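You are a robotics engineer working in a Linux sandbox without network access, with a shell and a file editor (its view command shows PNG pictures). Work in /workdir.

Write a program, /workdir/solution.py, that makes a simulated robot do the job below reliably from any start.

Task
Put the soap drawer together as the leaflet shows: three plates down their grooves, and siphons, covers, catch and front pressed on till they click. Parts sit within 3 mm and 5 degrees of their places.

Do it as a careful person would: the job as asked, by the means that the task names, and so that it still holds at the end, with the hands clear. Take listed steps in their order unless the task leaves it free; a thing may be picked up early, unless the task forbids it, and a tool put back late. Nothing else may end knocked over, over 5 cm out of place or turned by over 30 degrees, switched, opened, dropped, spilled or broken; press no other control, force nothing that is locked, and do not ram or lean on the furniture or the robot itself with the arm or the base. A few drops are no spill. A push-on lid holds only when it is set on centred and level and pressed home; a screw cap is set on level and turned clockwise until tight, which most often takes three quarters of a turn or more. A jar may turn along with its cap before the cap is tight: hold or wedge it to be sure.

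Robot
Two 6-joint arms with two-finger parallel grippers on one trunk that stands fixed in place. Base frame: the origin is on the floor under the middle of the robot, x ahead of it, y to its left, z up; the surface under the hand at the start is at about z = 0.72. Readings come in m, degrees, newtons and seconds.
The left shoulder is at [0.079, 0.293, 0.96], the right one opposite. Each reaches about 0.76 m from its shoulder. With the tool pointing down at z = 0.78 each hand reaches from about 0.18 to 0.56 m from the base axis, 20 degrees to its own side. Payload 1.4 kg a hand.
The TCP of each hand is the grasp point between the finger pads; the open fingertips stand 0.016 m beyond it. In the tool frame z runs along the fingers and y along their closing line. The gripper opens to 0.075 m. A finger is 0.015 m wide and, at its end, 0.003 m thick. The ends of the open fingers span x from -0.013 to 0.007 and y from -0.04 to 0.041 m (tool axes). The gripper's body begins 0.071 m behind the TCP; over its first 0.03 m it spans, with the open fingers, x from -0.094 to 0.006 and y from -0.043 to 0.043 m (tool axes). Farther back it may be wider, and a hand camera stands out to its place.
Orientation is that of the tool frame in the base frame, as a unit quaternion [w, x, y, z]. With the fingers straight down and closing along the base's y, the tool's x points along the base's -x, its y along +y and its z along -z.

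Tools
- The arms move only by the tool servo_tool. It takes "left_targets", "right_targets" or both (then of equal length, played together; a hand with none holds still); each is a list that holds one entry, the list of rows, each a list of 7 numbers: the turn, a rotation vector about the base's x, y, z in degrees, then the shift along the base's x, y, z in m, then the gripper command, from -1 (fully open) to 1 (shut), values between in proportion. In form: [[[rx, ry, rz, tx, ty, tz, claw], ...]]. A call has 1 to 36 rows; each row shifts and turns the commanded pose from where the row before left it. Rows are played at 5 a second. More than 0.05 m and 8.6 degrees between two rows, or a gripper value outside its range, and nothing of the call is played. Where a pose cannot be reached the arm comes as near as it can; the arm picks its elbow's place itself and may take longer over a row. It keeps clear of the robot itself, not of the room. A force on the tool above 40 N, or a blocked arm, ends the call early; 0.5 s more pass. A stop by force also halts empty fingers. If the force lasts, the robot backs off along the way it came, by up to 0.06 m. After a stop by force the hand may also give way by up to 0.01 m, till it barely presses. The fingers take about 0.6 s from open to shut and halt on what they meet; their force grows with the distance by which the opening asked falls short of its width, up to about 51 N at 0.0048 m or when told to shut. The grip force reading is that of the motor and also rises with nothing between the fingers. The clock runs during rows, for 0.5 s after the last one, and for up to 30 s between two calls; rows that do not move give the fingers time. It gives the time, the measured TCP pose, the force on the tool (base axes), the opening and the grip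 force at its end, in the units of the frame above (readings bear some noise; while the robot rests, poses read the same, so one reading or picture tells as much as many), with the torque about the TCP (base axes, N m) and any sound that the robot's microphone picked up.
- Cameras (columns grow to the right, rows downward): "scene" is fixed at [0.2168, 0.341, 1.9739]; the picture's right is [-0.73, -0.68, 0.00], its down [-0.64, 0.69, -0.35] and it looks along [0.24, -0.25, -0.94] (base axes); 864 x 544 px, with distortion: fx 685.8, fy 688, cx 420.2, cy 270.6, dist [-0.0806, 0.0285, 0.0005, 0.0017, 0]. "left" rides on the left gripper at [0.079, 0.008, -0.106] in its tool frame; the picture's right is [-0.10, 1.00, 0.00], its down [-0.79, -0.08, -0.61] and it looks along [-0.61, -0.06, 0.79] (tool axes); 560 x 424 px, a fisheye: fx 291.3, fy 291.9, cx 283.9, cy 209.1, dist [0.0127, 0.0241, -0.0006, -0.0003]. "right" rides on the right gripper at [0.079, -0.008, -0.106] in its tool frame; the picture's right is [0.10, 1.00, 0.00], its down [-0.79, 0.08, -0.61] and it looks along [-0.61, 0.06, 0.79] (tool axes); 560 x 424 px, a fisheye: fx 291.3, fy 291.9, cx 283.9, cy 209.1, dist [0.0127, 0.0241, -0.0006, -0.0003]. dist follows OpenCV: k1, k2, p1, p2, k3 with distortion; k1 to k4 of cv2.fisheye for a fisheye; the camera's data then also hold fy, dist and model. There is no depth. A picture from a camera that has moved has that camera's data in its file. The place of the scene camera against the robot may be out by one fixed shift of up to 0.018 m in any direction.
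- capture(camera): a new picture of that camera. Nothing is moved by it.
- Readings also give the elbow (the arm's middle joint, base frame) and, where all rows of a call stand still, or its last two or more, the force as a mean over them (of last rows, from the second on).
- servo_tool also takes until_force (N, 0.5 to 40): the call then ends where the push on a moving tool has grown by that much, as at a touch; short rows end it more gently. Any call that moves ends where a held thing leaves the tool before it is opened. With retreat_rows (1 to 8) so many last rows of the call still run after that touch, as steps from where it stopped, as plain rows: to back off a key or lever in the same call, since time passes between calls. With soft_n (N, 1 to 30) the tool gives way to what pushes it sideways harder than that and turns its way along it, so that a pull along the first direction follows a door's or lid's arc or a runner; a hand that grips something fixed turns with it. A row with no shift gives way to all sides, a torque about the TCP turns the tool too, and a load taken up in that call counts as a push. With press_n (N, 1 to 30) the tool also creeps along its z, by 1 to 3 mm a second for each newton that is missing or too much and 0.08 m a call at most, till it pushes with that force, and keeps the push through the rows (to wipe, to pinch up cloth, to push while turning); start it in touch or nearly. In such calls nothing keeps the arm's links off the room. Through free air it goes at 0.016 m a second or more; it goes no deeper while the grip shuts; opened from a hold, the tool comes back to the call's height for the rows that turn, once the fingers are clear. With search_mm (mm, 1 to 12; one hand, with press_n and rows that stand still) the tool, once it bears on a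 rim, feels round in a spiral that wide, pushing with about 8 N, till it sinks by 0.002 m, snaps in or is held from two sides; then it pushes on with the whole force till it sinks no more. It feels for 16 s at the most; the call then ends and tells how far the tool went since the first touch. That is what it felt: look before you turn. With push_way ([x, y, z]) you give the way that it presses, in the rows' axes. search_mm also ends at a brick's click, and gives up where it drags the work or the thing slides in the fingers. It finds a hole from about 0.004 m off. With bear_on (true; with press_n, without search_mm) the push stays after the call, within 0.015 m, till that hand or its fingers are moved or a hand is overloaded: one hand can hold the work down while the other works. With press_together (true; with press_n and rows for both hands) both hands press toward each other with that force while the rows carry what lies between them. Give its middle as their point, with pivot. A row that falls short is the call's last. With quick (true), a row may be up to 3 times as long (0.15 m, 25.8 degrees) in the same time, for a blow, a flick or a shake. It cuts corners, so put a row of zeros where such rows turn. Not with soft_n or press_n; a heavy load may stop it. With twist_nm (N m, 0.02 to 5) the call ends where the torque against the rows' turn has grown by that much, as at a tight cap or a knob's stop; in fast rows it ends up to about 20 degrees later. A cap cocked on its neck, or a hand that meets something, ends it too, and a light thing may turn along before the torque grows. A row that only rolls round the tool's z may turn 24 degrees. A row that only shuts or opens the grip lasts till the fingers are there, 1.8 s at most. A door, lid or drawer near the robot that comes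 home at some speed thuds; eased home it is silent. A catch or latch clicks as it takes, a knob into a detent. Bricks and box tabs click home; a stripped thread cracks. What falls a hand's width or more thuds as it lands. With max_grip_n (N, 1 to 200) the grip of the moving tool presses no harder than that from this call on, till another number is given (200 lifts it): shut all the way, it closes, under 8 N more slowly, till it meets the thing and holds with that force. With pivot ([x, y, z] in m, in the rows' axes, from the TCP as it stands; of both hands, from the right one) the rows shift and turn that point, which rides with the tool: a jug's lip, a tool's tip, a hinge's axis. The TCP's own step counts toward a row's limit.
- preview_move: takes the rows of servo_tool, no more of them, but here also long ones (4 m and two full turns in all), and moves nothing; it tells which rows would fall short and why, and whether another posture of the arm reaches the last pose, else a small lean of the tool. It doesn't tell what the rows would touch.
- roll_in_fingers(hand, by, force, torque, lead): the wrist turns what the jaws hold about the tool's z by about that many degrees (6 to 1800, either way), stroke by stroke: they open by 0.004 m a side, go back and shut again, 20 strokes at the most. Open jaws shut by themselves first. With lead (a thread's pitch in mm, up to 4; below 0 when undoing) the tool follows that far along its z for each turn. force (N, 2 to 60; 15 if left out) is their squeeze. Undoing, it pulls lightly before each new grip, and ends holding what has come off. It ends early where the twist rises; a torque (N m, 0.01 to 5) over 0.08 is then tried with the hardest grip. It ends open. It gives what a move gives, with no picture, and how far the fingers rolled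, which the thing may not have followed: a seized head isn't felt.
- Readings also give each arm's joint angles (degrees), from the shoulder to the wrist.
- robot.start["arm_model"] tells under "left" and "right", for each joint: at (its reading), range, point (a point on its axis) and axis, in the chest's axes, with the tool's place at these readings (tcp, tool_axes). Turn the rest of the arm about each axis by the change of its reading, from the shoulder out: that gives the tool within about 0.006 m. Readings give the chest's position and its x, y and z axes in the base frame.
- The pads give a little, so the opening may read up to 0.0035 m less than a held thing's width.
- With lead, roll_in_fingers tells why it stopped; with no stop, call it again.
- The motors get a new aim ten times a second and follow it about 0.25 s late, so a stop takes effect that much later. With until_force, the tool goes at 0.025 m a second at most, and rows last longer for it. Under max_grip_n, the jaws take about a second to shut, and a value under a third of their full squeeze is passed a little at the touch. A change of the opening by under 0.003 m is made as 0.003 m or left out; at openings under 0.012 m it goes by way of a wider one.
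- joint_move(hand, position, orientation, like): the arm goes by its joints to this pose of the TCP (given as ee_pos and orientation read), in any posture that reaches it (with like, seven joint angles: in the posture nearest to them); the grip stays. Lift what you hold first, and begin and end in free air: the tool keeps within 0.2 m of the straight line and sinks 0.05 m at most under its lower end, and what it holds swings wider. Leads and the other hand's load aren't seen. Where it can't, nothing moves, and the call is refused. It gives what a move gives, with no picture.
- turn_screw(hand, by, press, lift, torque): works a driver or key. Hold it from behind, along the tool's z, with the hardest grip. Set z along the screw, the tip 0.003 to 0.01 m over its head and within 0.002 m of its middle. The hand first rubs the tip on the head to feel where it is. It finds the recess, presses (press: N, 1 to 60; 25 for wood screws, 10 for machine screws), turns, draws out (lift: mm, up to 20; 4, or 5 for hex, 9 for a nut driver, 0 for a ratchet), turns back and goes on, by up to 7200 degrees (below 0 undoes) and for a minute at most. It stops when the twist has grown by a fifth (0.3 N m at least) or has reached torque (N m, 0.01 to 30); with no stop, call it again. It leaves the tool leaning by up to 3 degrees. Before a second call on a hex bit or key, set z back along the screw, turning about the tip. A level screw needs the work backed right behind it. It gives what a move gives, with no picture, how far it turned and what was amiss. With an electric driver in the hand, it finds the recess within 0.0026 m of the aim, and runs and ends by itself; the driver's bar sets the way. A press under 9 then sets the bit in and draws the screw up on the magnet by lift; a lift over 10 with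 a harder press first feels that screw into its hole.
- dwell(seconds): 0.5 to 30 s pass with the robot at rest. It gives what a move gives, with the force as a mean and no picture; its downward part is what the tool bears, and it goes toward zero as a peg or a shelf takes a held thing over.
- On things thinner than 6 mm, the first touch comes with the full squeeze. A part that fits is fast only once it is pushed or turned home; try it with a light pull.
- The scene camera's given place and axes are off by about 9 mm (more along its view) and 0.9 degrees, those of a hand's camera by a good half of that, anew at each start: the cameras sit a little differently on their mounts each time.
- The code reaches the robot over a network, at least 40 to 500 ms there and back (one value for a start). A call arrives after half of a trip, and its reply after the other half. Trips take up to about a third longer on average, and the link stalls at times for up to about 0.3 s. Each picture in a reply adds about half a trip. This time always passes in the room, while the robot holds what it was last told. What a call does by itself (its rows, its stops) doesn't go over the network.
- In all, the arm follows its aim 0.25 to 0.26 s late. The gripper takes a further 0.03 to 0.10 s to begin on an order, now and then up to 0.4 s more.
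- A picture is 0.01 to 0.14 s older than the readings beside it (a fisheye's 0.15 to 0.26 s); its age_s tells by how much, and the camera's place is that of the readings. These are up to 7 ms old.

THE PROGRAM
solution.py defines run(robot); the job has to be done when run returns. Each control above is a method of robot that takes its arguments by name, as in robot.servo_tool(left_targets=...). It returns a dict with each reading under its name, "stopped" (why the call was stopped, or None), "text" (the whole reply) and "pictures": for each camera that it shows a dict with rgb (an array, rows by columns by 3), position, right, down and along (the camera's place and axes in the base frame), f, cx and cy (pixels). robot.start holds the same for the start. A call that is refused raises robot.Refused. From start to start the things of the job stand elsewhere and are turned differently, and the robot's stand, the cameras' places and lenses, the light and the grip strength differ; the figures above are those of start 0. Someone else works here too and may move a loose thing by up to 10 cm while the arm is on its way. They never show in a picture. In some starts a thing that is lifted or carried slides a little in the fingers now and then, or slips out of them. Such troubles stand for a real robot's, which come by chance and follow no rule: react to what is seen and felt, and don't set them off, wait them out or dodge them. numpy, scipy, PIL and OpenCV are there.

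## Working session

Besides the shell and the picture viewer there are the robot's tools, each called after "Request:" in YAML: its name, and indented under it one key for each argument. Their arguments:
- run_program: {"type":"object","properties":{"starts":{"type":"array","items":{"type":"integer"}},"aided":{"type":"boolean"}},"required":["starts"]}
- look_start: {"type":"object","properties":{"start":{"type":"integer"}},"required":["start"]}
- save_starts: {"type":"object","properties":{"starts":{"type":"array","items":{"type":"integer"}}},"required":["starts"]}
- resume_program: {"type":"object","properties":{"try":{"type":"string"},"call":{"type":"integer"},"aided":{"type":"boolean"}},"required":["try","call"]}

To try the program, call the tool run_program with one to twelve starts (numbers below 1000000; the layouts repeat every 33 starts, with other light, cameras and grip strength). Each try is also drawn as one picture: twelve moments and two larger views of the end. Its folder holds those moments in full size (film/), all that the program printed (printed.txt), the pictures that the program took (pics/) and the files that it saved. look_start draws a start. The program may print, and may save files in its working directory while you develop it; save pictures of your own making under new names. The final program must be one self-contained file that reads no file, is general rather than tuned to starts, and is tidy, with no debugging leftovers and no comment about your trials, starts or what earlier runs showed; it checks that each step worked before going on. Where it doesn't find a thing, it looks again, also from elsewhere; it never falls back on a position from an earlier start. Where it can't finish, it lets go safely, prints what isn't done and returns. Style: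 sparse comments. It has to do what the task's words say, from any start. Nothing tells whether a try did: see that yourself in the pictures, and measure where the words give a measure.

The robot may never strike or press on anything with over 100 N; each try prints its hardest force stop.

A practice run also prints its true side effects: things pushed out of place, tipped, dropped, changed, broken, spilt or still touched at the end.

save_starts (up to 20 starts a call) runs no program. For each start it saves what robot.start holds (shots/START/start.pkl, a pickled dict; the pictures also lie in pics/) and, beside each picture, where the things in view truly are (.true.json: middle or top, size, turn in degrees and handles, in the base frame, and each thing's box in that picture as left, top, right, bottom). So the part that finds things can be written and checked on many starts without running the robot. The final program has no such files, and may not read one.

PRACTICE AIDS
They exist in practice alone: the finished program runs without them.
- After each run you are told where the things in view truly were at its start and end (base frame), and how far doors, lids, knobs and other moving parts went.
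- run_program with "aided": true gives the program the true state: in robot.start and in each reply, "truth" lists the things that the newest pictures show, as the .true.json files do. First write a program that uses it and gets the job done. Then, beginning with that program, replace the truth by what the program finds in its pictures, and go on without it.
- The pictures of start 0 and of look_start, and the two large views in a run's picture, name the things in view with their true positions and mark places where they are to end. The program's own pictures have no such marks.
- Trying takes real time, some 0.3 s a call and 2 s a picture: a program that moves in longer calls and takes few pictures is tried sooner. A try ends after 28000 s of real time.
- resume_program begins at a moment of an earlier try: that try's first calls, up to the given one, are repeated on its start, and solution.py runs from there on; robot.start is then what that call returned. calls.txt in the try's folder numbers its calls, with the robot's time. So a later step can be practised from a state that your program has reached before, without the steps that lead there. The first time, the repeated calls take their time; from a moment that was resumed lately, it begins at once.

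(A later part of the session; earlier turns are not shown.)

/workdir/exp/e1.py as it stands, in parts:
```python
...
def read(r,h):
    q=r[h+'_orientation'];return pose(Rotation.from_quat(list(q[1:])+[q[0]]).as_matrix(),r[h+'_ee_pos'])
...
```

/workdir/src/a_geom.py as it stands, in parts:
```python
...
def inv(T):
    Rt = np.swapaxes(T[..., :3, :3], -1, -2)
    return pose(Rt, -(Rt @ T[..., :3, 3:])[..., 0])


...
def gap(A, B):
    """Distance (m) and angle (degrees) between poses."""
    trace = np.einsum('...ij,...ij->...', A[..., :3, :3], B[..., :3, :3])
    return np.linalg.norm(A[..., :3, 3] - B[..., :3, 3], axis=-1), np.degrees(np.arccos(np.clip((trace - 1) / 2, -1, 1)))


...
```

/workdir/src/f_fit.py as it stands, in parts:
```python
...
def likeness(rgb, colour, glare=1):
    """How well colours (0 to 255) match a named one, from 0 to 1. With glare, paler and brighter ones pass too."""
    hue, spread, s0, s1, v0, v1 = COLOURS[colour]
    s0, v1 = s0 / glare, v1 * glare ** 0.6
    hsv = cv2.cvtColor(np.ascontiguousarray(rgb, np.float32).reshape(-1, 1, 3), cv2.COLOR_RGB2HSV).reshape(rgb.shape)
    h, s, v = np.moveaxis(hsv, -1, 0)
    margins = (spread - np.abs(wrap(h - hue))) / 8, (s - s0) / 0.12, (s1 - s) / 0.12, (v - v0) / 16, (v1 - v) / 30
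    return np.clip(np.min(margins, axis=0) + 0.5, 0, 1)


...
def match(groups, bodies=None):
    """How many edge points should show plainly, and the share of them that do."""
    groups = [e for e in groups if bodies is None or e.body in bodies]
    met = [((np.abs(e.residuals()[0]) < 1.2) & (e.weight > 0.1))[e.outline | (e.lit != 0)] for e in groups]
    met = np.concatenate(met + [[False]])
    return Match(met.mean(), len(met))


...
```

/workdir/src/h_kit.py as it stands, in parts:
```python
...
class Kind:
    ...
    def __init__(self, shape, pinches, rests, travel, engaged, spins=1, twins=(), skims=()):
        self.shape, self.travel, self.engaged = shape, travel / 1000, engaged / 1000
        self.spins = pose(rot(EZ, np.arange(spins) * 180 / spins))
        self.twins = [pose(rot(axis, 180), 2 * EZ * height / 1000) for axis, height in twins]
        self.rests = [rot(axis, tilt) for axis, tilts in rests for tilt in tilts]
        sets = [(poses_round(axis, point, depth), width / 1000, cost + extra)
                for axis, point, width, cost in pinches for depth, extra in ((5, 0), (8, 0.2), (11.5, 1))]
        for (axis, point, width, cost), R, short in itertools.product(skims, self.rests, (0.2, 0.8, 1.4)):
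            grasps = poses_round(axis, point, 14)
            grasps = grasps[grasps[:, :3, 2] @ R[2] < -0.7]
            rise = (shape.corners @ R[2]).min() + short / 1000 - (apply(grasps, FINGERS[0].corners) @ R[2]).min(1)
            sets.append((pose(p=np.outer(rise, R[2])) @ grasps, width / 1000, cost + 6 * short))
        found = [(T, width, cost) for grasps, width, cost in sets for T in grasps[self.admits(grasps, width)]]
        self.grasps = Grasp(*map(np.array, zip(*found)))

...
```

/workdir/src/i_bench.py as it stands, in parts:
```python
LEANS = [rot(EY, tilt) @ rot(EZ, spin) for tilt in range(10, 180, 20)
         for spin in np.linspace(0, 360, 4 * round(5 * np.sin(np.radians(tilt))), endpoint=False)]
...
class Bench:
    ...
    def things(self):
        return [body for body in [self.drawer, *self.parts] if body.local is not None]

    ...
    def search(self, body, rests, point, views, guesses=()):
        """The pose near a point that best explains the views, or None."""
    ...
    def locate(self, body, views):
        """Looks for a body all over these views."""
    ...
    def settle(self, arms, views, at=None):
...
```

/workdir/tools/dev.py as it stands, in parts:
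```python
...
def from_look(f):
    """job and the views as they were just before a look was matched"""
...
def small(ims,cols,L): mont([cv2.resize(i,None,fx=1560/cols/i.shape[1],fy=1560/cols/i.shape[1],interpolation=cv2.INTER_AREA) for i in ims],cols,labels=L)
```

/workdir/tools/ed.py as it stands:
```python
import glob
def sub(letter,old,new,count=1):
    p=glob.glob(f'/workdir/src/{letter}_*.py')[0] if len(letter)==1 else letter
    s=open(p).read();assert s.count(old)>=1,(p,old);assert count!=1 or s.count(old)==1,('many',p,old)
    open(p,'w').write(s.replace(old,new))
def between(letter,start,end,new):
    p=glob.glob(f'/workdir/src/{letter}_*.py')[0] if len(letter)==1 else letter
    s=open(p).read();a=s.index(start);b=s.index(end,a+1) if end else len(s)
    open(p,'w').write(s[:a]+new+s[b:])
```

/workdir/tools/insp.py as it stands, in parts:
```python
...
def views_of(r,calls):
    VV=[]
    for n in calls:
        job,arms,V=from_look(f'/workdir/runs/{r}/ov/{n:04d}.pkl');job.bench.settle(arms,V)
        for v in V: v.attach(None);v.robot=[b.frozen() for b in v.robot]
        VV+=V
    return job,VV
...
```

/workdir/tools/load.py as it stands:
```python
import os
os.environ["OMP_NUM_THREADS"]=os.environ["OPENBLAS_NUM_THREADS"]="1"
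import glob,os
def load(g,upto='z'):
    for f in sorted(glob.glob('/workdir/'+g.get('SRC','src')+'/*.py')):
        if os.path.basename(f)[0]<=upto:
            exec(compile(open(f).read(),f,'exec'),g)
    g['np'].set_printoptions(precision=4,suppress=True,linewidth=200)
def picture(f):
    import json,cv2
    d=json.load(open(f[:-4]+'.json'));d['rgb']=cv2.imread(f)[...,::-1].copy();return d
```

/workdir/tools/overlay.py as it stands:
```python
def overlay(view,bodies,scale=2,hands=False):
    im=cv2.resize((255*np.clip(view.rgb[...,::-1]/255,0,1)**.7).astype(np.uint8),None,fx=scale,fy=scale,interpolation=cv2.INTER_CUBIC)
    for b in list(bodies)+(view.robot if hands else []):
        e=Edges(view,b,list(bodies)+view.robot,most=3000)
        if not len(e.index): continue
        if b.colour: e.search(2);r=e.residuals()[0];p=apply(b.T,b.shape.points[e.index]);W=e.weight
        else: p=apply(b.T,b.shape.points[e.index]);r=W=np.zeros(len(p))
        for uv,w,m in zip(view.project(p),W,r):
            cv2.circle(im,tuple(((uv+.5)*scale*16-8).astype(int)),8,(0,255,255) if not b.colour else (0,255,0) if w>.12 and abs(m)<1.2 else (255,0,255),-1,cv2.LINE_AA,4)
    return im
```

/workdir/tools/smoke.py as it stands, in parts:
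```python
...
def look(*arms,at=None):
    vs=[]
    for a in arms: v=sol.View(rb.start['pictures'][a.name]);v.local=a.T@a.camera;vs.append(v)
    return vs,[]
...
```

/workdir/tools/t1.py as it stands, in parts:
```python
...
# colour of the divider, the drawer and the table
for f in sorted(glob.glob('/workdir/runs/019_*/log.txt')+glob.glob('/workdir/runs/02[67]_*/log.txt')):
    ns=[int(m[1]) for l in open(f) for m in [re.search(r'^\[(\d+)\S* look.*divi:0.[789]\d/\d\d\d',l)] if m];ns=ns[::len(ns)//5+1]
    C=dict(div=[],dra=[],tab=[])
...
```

View /workdir/tmp/a.png

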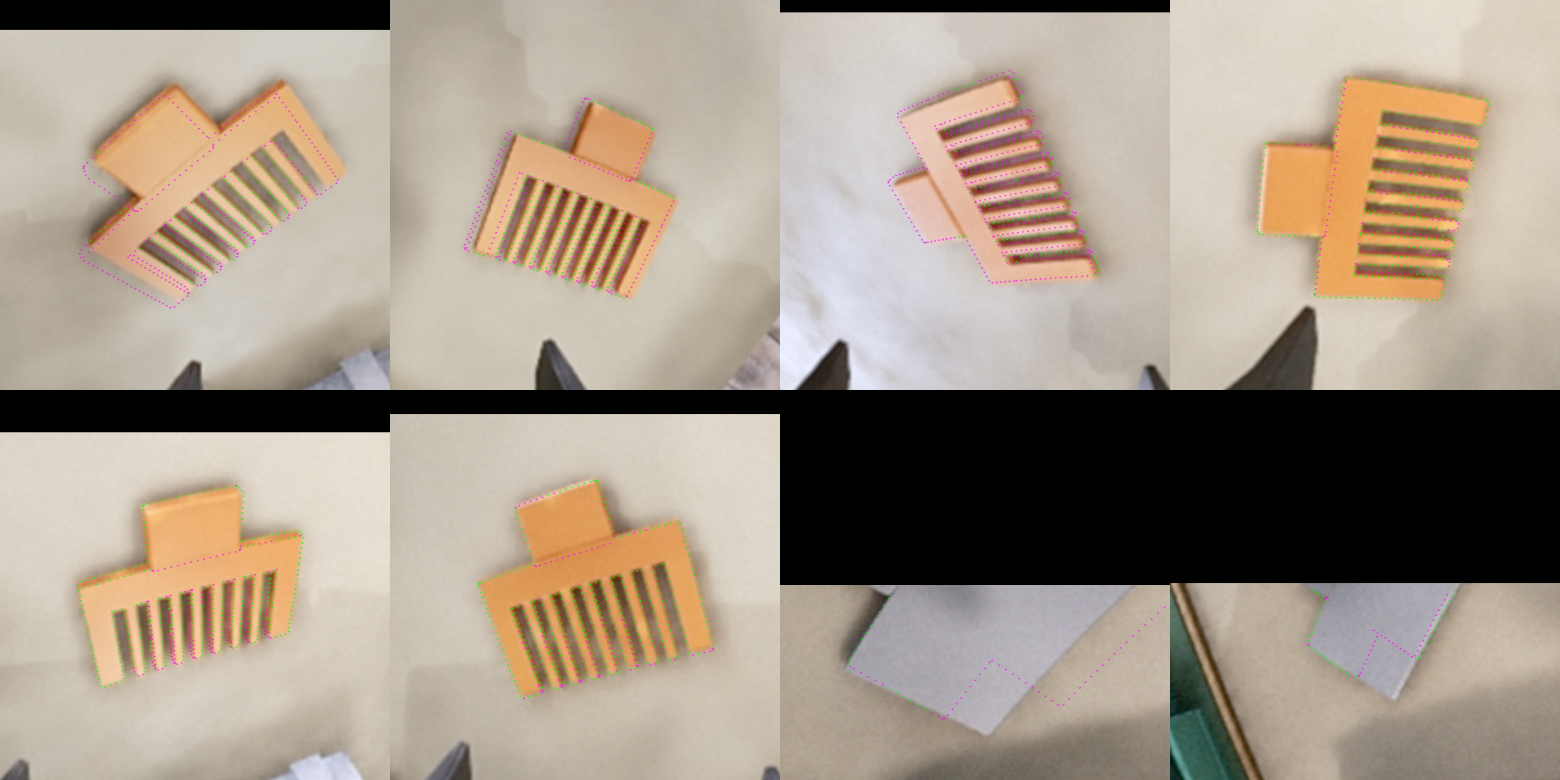

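```bash
cd /workdir/tools && cat > grey.py <<'E'
"""shares of the divider in recorded looks -> tmp/NAME.pkl"""
from dev import *
import re
out={}
for f in sorted(glob.glob('/workdir/runs/019_*/log.txt')+glob.glob('/workdir/runs/02[67]_*/log.txt')):
    ns=[];on=False
    for l in open(f):
        if '] > ' in l and 'rest' not in l: on='grey' in l and 'inspect' not in l
        m=re.search(r'^\[(\d+)\S* look.*divi:',l)
        if m and on and int(m[1]) not in ns: ns.append(int(m[1]))
    for n in ns[::2 if '027' not in f else 3]:
        job,arms,V=from_look(f.replace('log.txt',f'ov/{n:04d}.pkl'));B=job.bench;p=B.parts[1];G=B.settle(arms,V,p)
        out[f.split('/')[-2],n]=(*match(G,[p]),inv(arms[0].T)@p.T)
pickle.dump(out,open(f'/workdir/tmp/{sys.argv[1]}.pkl','wb'))
E
(OMP_NUM_THREADS=1 python3 grey.py old > ../tmp/g1.txt 2>&1 &) ; sleep 8; PYTHONPATH=. python3 - <<'E'
from ed import *
sub('f',"""    s0, v1 = s0 / glare, v1 * glare ** 0.6
""","""    if colour == 'grey':
        # The divider is bluish where it is bright, and the table is not.
        v1 = v1 * np.interp(rgb[..., 2] / (rgb[..., 0] + 1), [0.88, 0.97, 1.03], [0.6, 1, 1.4])
    s0, v1 = s0 / glare, v1 * glare ** 0.6
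""")
sub('h',"grasps[:, :3, 2] @ R[2] < -0.7]","grasps[:, :3, 2] @ R[2] < -0.85]")
E
OMP_NUM_THREADS=1 timeout 540 python3 grey.py new; sleep 5; cat ../tmp/g1.txt; cat > cmpg.py <<'E'
from dev import *
A,B=[pickle.load(open(f'/workdir/tmp/{n}.pkl','rb')) for n in ('old','new')]
print(len(A),np.mean([a[0] for a in A.values()]),np.mean([b[0] for b in B.values()]))
for k in A:
    d,a=gap(A[k][2],B[k][2])
    if d>.0006 or a>1 or abs(A[k][0]-B[k][0])>.1: print(k,f'{A[k][0]:.2f} {B[k][0]:.2f} /{B[k][1]} {d*1e3:.1f} {a:.1f}')
E
python3 cmpg.py
```

```text
164 0.7380889024024003 0.7464105445785129
('019_start62', 142) 0.64 0.66 /134 0.6 1.4
('019_start63', 159) 0.74 0.75 /238 0.8 0.5
('019_start63', 168) 0.80 0.80 /237 1.9 1.2
('019_start75', 127) 0.89 0.64 /132 2.0 2.9
('019_start75', 161) 0.79 0.75 /254 0.7 0.7
('019_start77', 122) 0.73 0.61 /115 3.5 0.2
('019_start77', 167) 0.56 0.62 /255 0.6 0.9
('019_start77', 175) 0.45 0.60 /136 1.6 2.0
('019_start88', 168) 0.78 0.75 /250 0.6 0.3
('026_start113', 166) 0.68 0.84 /235 2.2 0.2
('026_start200', 132) 0.74 0.81 /129 0.9 1.8
('026_start217', 138) 0.78 0.73 /210 0.7 0.3
('026_start222', 148) 0.72 0.68 /263 0.6 0.8
('026_start60272', 185) 0.61 0.82 /239 3.5 0.6
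('027_start303', 286) 0.63 0.71 /179 2.0 0.3
('027_start303', 348) 0.91 0.89 /255 1.7 2.9
('027_start305', 243) 0.59 0.61 /90 0.8 0.9
('027_start305', 273) 0.75 0.71 /147 1.6 1.8
```

```bash
cd /workdir/tools && cat > locs.py <<'E'
"""locs.py runglob [partword]: re-run the locate calls of runs; compare with where the part was then picked"""
from insp import *
import re
LEANS_=LEANS
for f in sorted(glob.glob(f'/workdir/runs/{sys.argv[1]}/log.txt')):
    r=f.split('/')[-2];L=open(f).read().split('\n');looks=[];cache={};out=[]
    for i,l in enumerate(L):
        mm=re.search(r'^\[(\d+)\S* look',l)
        if mm: looks.append(int(mm[1]))
        mm=re.search(r'locate ([a-z ]+?) (\[|False)',l)
        if not mm or mm[1]=='drawer' and looks[-1]>40 or (sys.argv[2:] and looks[-1]>40 and not re.search(sys.argv[2],mm[1])): continue
        calls=tuple(sorted(set(looks[-2:])))
        if calls not in cache: cache={calls:views_of(r,calls)}
        job,V=cache[calls];B=job.bench;p=[t for t in [B.drawer]+B.parts if t.name==mm[1]][0]
        if p is B.drawer: B.locate(p,V);continue
        p.local=None;C.clear();t=time.time();ok=B.locate(p,V)
        c=ok and [c for c in C if c[4] is p.local or np.allclose(c[4],p.T)][0]
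        if calls[0]<40: out.append(f'{p.name[:4]} {c[0]:.2f} {c[2]/c[3]:.2f}' if ok else p.name[:4]+' NONE')
        else: print('  ',r[-3:],calls,p.name[:6],ok and f'{(p.middle*1e3).round()} {c[0]:.2f}/{c[1]} {c[2]:.0f}/{c[3]:.0f}',f'{time.time()-t:.0f}s',flush=True)
    print(r[-5:],' | '.join(out),flush=True)
E
(OMP_NUM_THREADS=1 timeout 560 python3 locs.py '026_*' xx > ../tmp/l0.txt 2>&1; OMP_NUM_THREADS=1 timeout 300 python3 locs.py '027_*[3456]' grey >> ../tmp/l0.txt 2>&1) & OMP_NUM_THREADS=1 timeout 560 python3 locs.py '027_*[12]' grey > ../tmp/l1.txt 2>&1; wait; cat ../tmp/l0.txt ../tmp/l1.txt
```

```text
10267 oran 0.60 0.94 | grey 0.81 0.95 | blue 0.91 0.99 | back 0.79 0.99 | fron 0.80 0.76 | yell 0.82 0.99 | pink 0.68 0.98 | red  0.89 0.88 | teal 0.96 0.87
rt113 oran 0.68 0.80 | grey 0.87 0.97 | blue 0.89 0.98 | back 0.86 0.95 | fron 0.90 0.61 | yell 0.79 0.98 | pink 0.70 0.95 | red  0.90 0.69 | teal 0.88 0.94
rt132 oran 0.49 0.96 | grey 0.66 0.96 | blue 0.76 0.99 | back 0.76 0.81 | fron 0.71 0.94 | yell 0.74 1.00 | pink 0.69 0.99 | red  0.94 0.78 | teal 0.87 0.96
rt200 oran 0.59 0.91 | grey 0.83 0.93 | blue 0.85 0.99 | back 0.86 0.99 | fron 0.75 0.70 | yell 0.71 0.99 | pink 0.68 0.97 | red  0.82 0.52 | teal 0.97 0.87
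rt204 oran 0.71 0.93 | grey 0.83 0.92 | blue 0.87 0.99 | back 0.78 0.99 | fron 0.88 0.67 | yell 0.78 1.00 | pink 0.75 0.97 | red  0.87 0.82 | teal 0.97 0.85
rt206 oran 0.63 0.99 | grey 0.79 0.97 | blue 0.88 0.99 | back 0.79 0.99 | fron 0.83 0.71 | yell 0.83 1.00 | pink 0.70 0.97 | red  0.88 0.82 | teal 0.88 0.80
rt217 oran 0.75 0.96 | grey 0.80 0.96 | blue 0.87 0.99 | back 0.77 0.99 | fron 0.82 0.47 | yell 0.79 0.98 | pink 0.69 0.95 | red  0.85 0.77 | teal 0.95 0.85
rt222 oran 0.47 0.94 | grey 0.40 0.57 | blue 0.55 0.70 | back 0.67 0.97 | fron 0.70 0.51 | yell 0.73 0.85 | pink 0.57 0.78 | red  0.45 0.42 | teal 0.50 0.55
rt240 oran 0.46 0.96 | grey 0.67 0.94 | blue 0.81 0.95 | back 0.76 0.99 | fron 0.86 0.71 | yell 0.82 1.00 | pink 0.65 1.00 | red  0.94 0.79 | teal 0.84 0.79
60272 oran 0.63 0.91 | grey 0.85 0.97 | blue 0.91 0.99 | back 0.85 0.95 | fron 0.90 0.71 | yell 0.75 0.88 | pink 0.65 0.71 | red  0.75 0.68 | teal 0.78 0.77
   303 (231,) grey d [ 331. -205.  723.] 0.84/299 789/811 2s
   303 (236, 239) grey d False 30s
   303 (251,) grey d [ 331. -204.  722.] 0.76/250 452/464 1s
rt303 oran 0.69 0.95 | grey 0.83 0.97 | blue 0.88 0.99 | back 0.78 0.95 | fron 0.90 0.67 | yell 0.73 0.99 | pink 0.75 0.98 | red  0.87 0.63 | teal 0.89 0.83
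   304 (239,) grey d [526. 148. 731.] 0.82/371 919/922 1s
rt304 oran 0.84 0.96 | grey 0.79 0.94 | blue 0.90 0.99 | back 0.84 0.91 | fron 0.80 0.61 | yell 0.80 0.99 | pink 0.75 0.99 | red  0.85 0.67 | teal 0.95 0.87
   305 (261,) grey d [517.  46. 732.] 0.75/365 949/952 1s
rt305 oran 0.75 0.97 | grey 0.83 0.96 | blue 0.89 0.99 | back 0.81 0.99 | fron 0.88 0.72 | yell 0.78 0.97 | pink 0.72 0.95 | red  0.90 0.85 | teal 0.97 0.88
   306 (280,) grey d [ 316. -202.  723.] 0.71/216 379/396 1s
rt306 oran 0.64 0.94 | grey 0.70 0.75 | blue 0.88 0.96 | back 0.78 0.99 | fron 0.87 0.75 | yell 0.81 0.97 | pink 0.68 0.97 | red  0.90 0.59 | teal 0.96 0.86
   301 (329,) grey d [ 303. -259.  724.] 0.44/146 265/270 1s
   301 (342,) grey d [ 304. -256.  725.] 0.53/265 583/616 1s
   301 (360,) grey d [ 303. -255.  725.] 0.50/167 265/279 1s
   301 (373,) grey d [ 303. -258.  725.] 0.43/158 326/331 1s
   301 (392,) grey d [ 303. -256.  726.] 0.64/185 456/480 1s
   301 (405,) grey d [ 304. -256.  727.] 0.64/140 192/215 1s
   301 (419,) grey d False 26s
rt301 oran 0.70 0.90 | grey 0.77 0.96 | blue 0.89 0.99 | back 0.78 0.98 | fron 0.83 0.83 | yell 0.77 1.00 | pink 0.65 0.96 | red  0.90 0.87 | teal 0.86 0.82
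   302 (389,) grey d [ 319. -199.  727.] 0.75/238 549/587 1s
   302 (402,) grey d [ 319. -200.  725.] 0.63/261 554/580 2s
   302 (407, 410) grey d [484. 571. 726.] 0.44/166 164/263 1s
   302 (422,) grey d [ 320. -200.  725.] 0.77/216 575/592 2s
   302 (427, 430) grey d False 13s
   302 (434, 437) grey d False 15s
   302 (450,) grey d [ 319. -200.  725.] 0.70/235 525/535 1s
   302 (455, 458) grey d [752. 321. 731.] 0.54/98 102/158 1s
   302 (470,) grey d [ 319. -200.  724.] 0.80/276 754/795 2s
   302 (475, 478) grey d [460. 282. 733.] 0.35/81 60/103 1s
   302 (490,) grey d [ 319. -200.  724.] 0.70/234 507/522 2s
   302 (495, 498) grey d [ 321. -203.  719.] 0.73/304 747/749 1s
   302 (510,) grey d [ 319. -200.  724.] 0.75/257 775/801 2s
   302 (515, 518) grey d False 23s
   302 (530,) grey d [ 319. -200.  725.] 0.71/234 555/576 2s
   302 (535, 538) grey d [353. 313. 721.] 0.49/61 51/72 1s
rt302 oran 0.77 0.88 | grey 0.77 0.97 | blue 0.90 0.99 | back 0.83 0.99 | fron 0.89 0.85 | yell 0.75 1.00 | pink 0.71 0.97 | red  0.87 0.81 | teal 0.84 0.72
```

```bash
cd /workdir && grep -E "find_board|calibrate|contest| look " runs/026_start222/log.txt | head -12 | cut -c1-200; cd tools && cat > t1.py <<'E'
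from insp import *
n=sorted(glob.glob('/workdir/runs/026_start222/ov/*.pkl'))[0][-8:-4]
job,V=views_of('026_start222',[int(n)]);B=job.bench
for p in [B.drawer]+B.parts: B.locate(p,V)
small([overlay(v,[B.board]+B.things()+B.fixtures)[:560] for v in V],1,None)
E
python3 t1.py
```

```text
[7|12] calibrate left True
[14|22] calibrate right True
[21|35] contest board 0.51 
[21|36] contest board 0.29 
[21|36] find_board [635.9 -53.5 728. ] [0.  0.  0.2][array([ 90.7, 100. , 120.6]), array([ 92.8, 100. , 125.6])]
[26|45] contest right 0.32 [ 0.3  0.2 -0.7  0.5  1.   1.5]
[26|45] look left moved [-0.1 -0.8  0.1] [ 0.1 -0.1 -0.3] boar:0.53/222  0.7s
[26|45] look right moved [-3.8  1.3  1.7] [ 0.8  0.1 -0.6] boar:0.21/198  0.7s
[26|46] contest drawer 0.72 
[31|72] look left moved [-4.1  0.7 -2.1] [0.6 0.2 0.5] boar:0.63/162 draw:0.73/377 comb:0.69/121 divi:0.95/21 gate:0.90/121 siph:0.97/39 cove:0.64/339 cove:0.76/250 catc:0.37/156 fron:0.56/16  0.4s
[34|77] look left moved [-0.8  0.5  0.4] [-0.4  0.3 -0.6] boar:0.63/134 draw:0.92/481 siph:0.95/128 siph:0.96/149 cove:0.88/233 cove:0.64/293 catc:0.51/162  0.3s
[37|83] look left moved [-1.7 -2.2  1.7] [ 0.2  0.  -0. ] boar:0.75/109 draw:0.84/262 siph:0.92/111 cove:0.90/316 cove:0.64/293 catc:0.34/144  0.3s
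```

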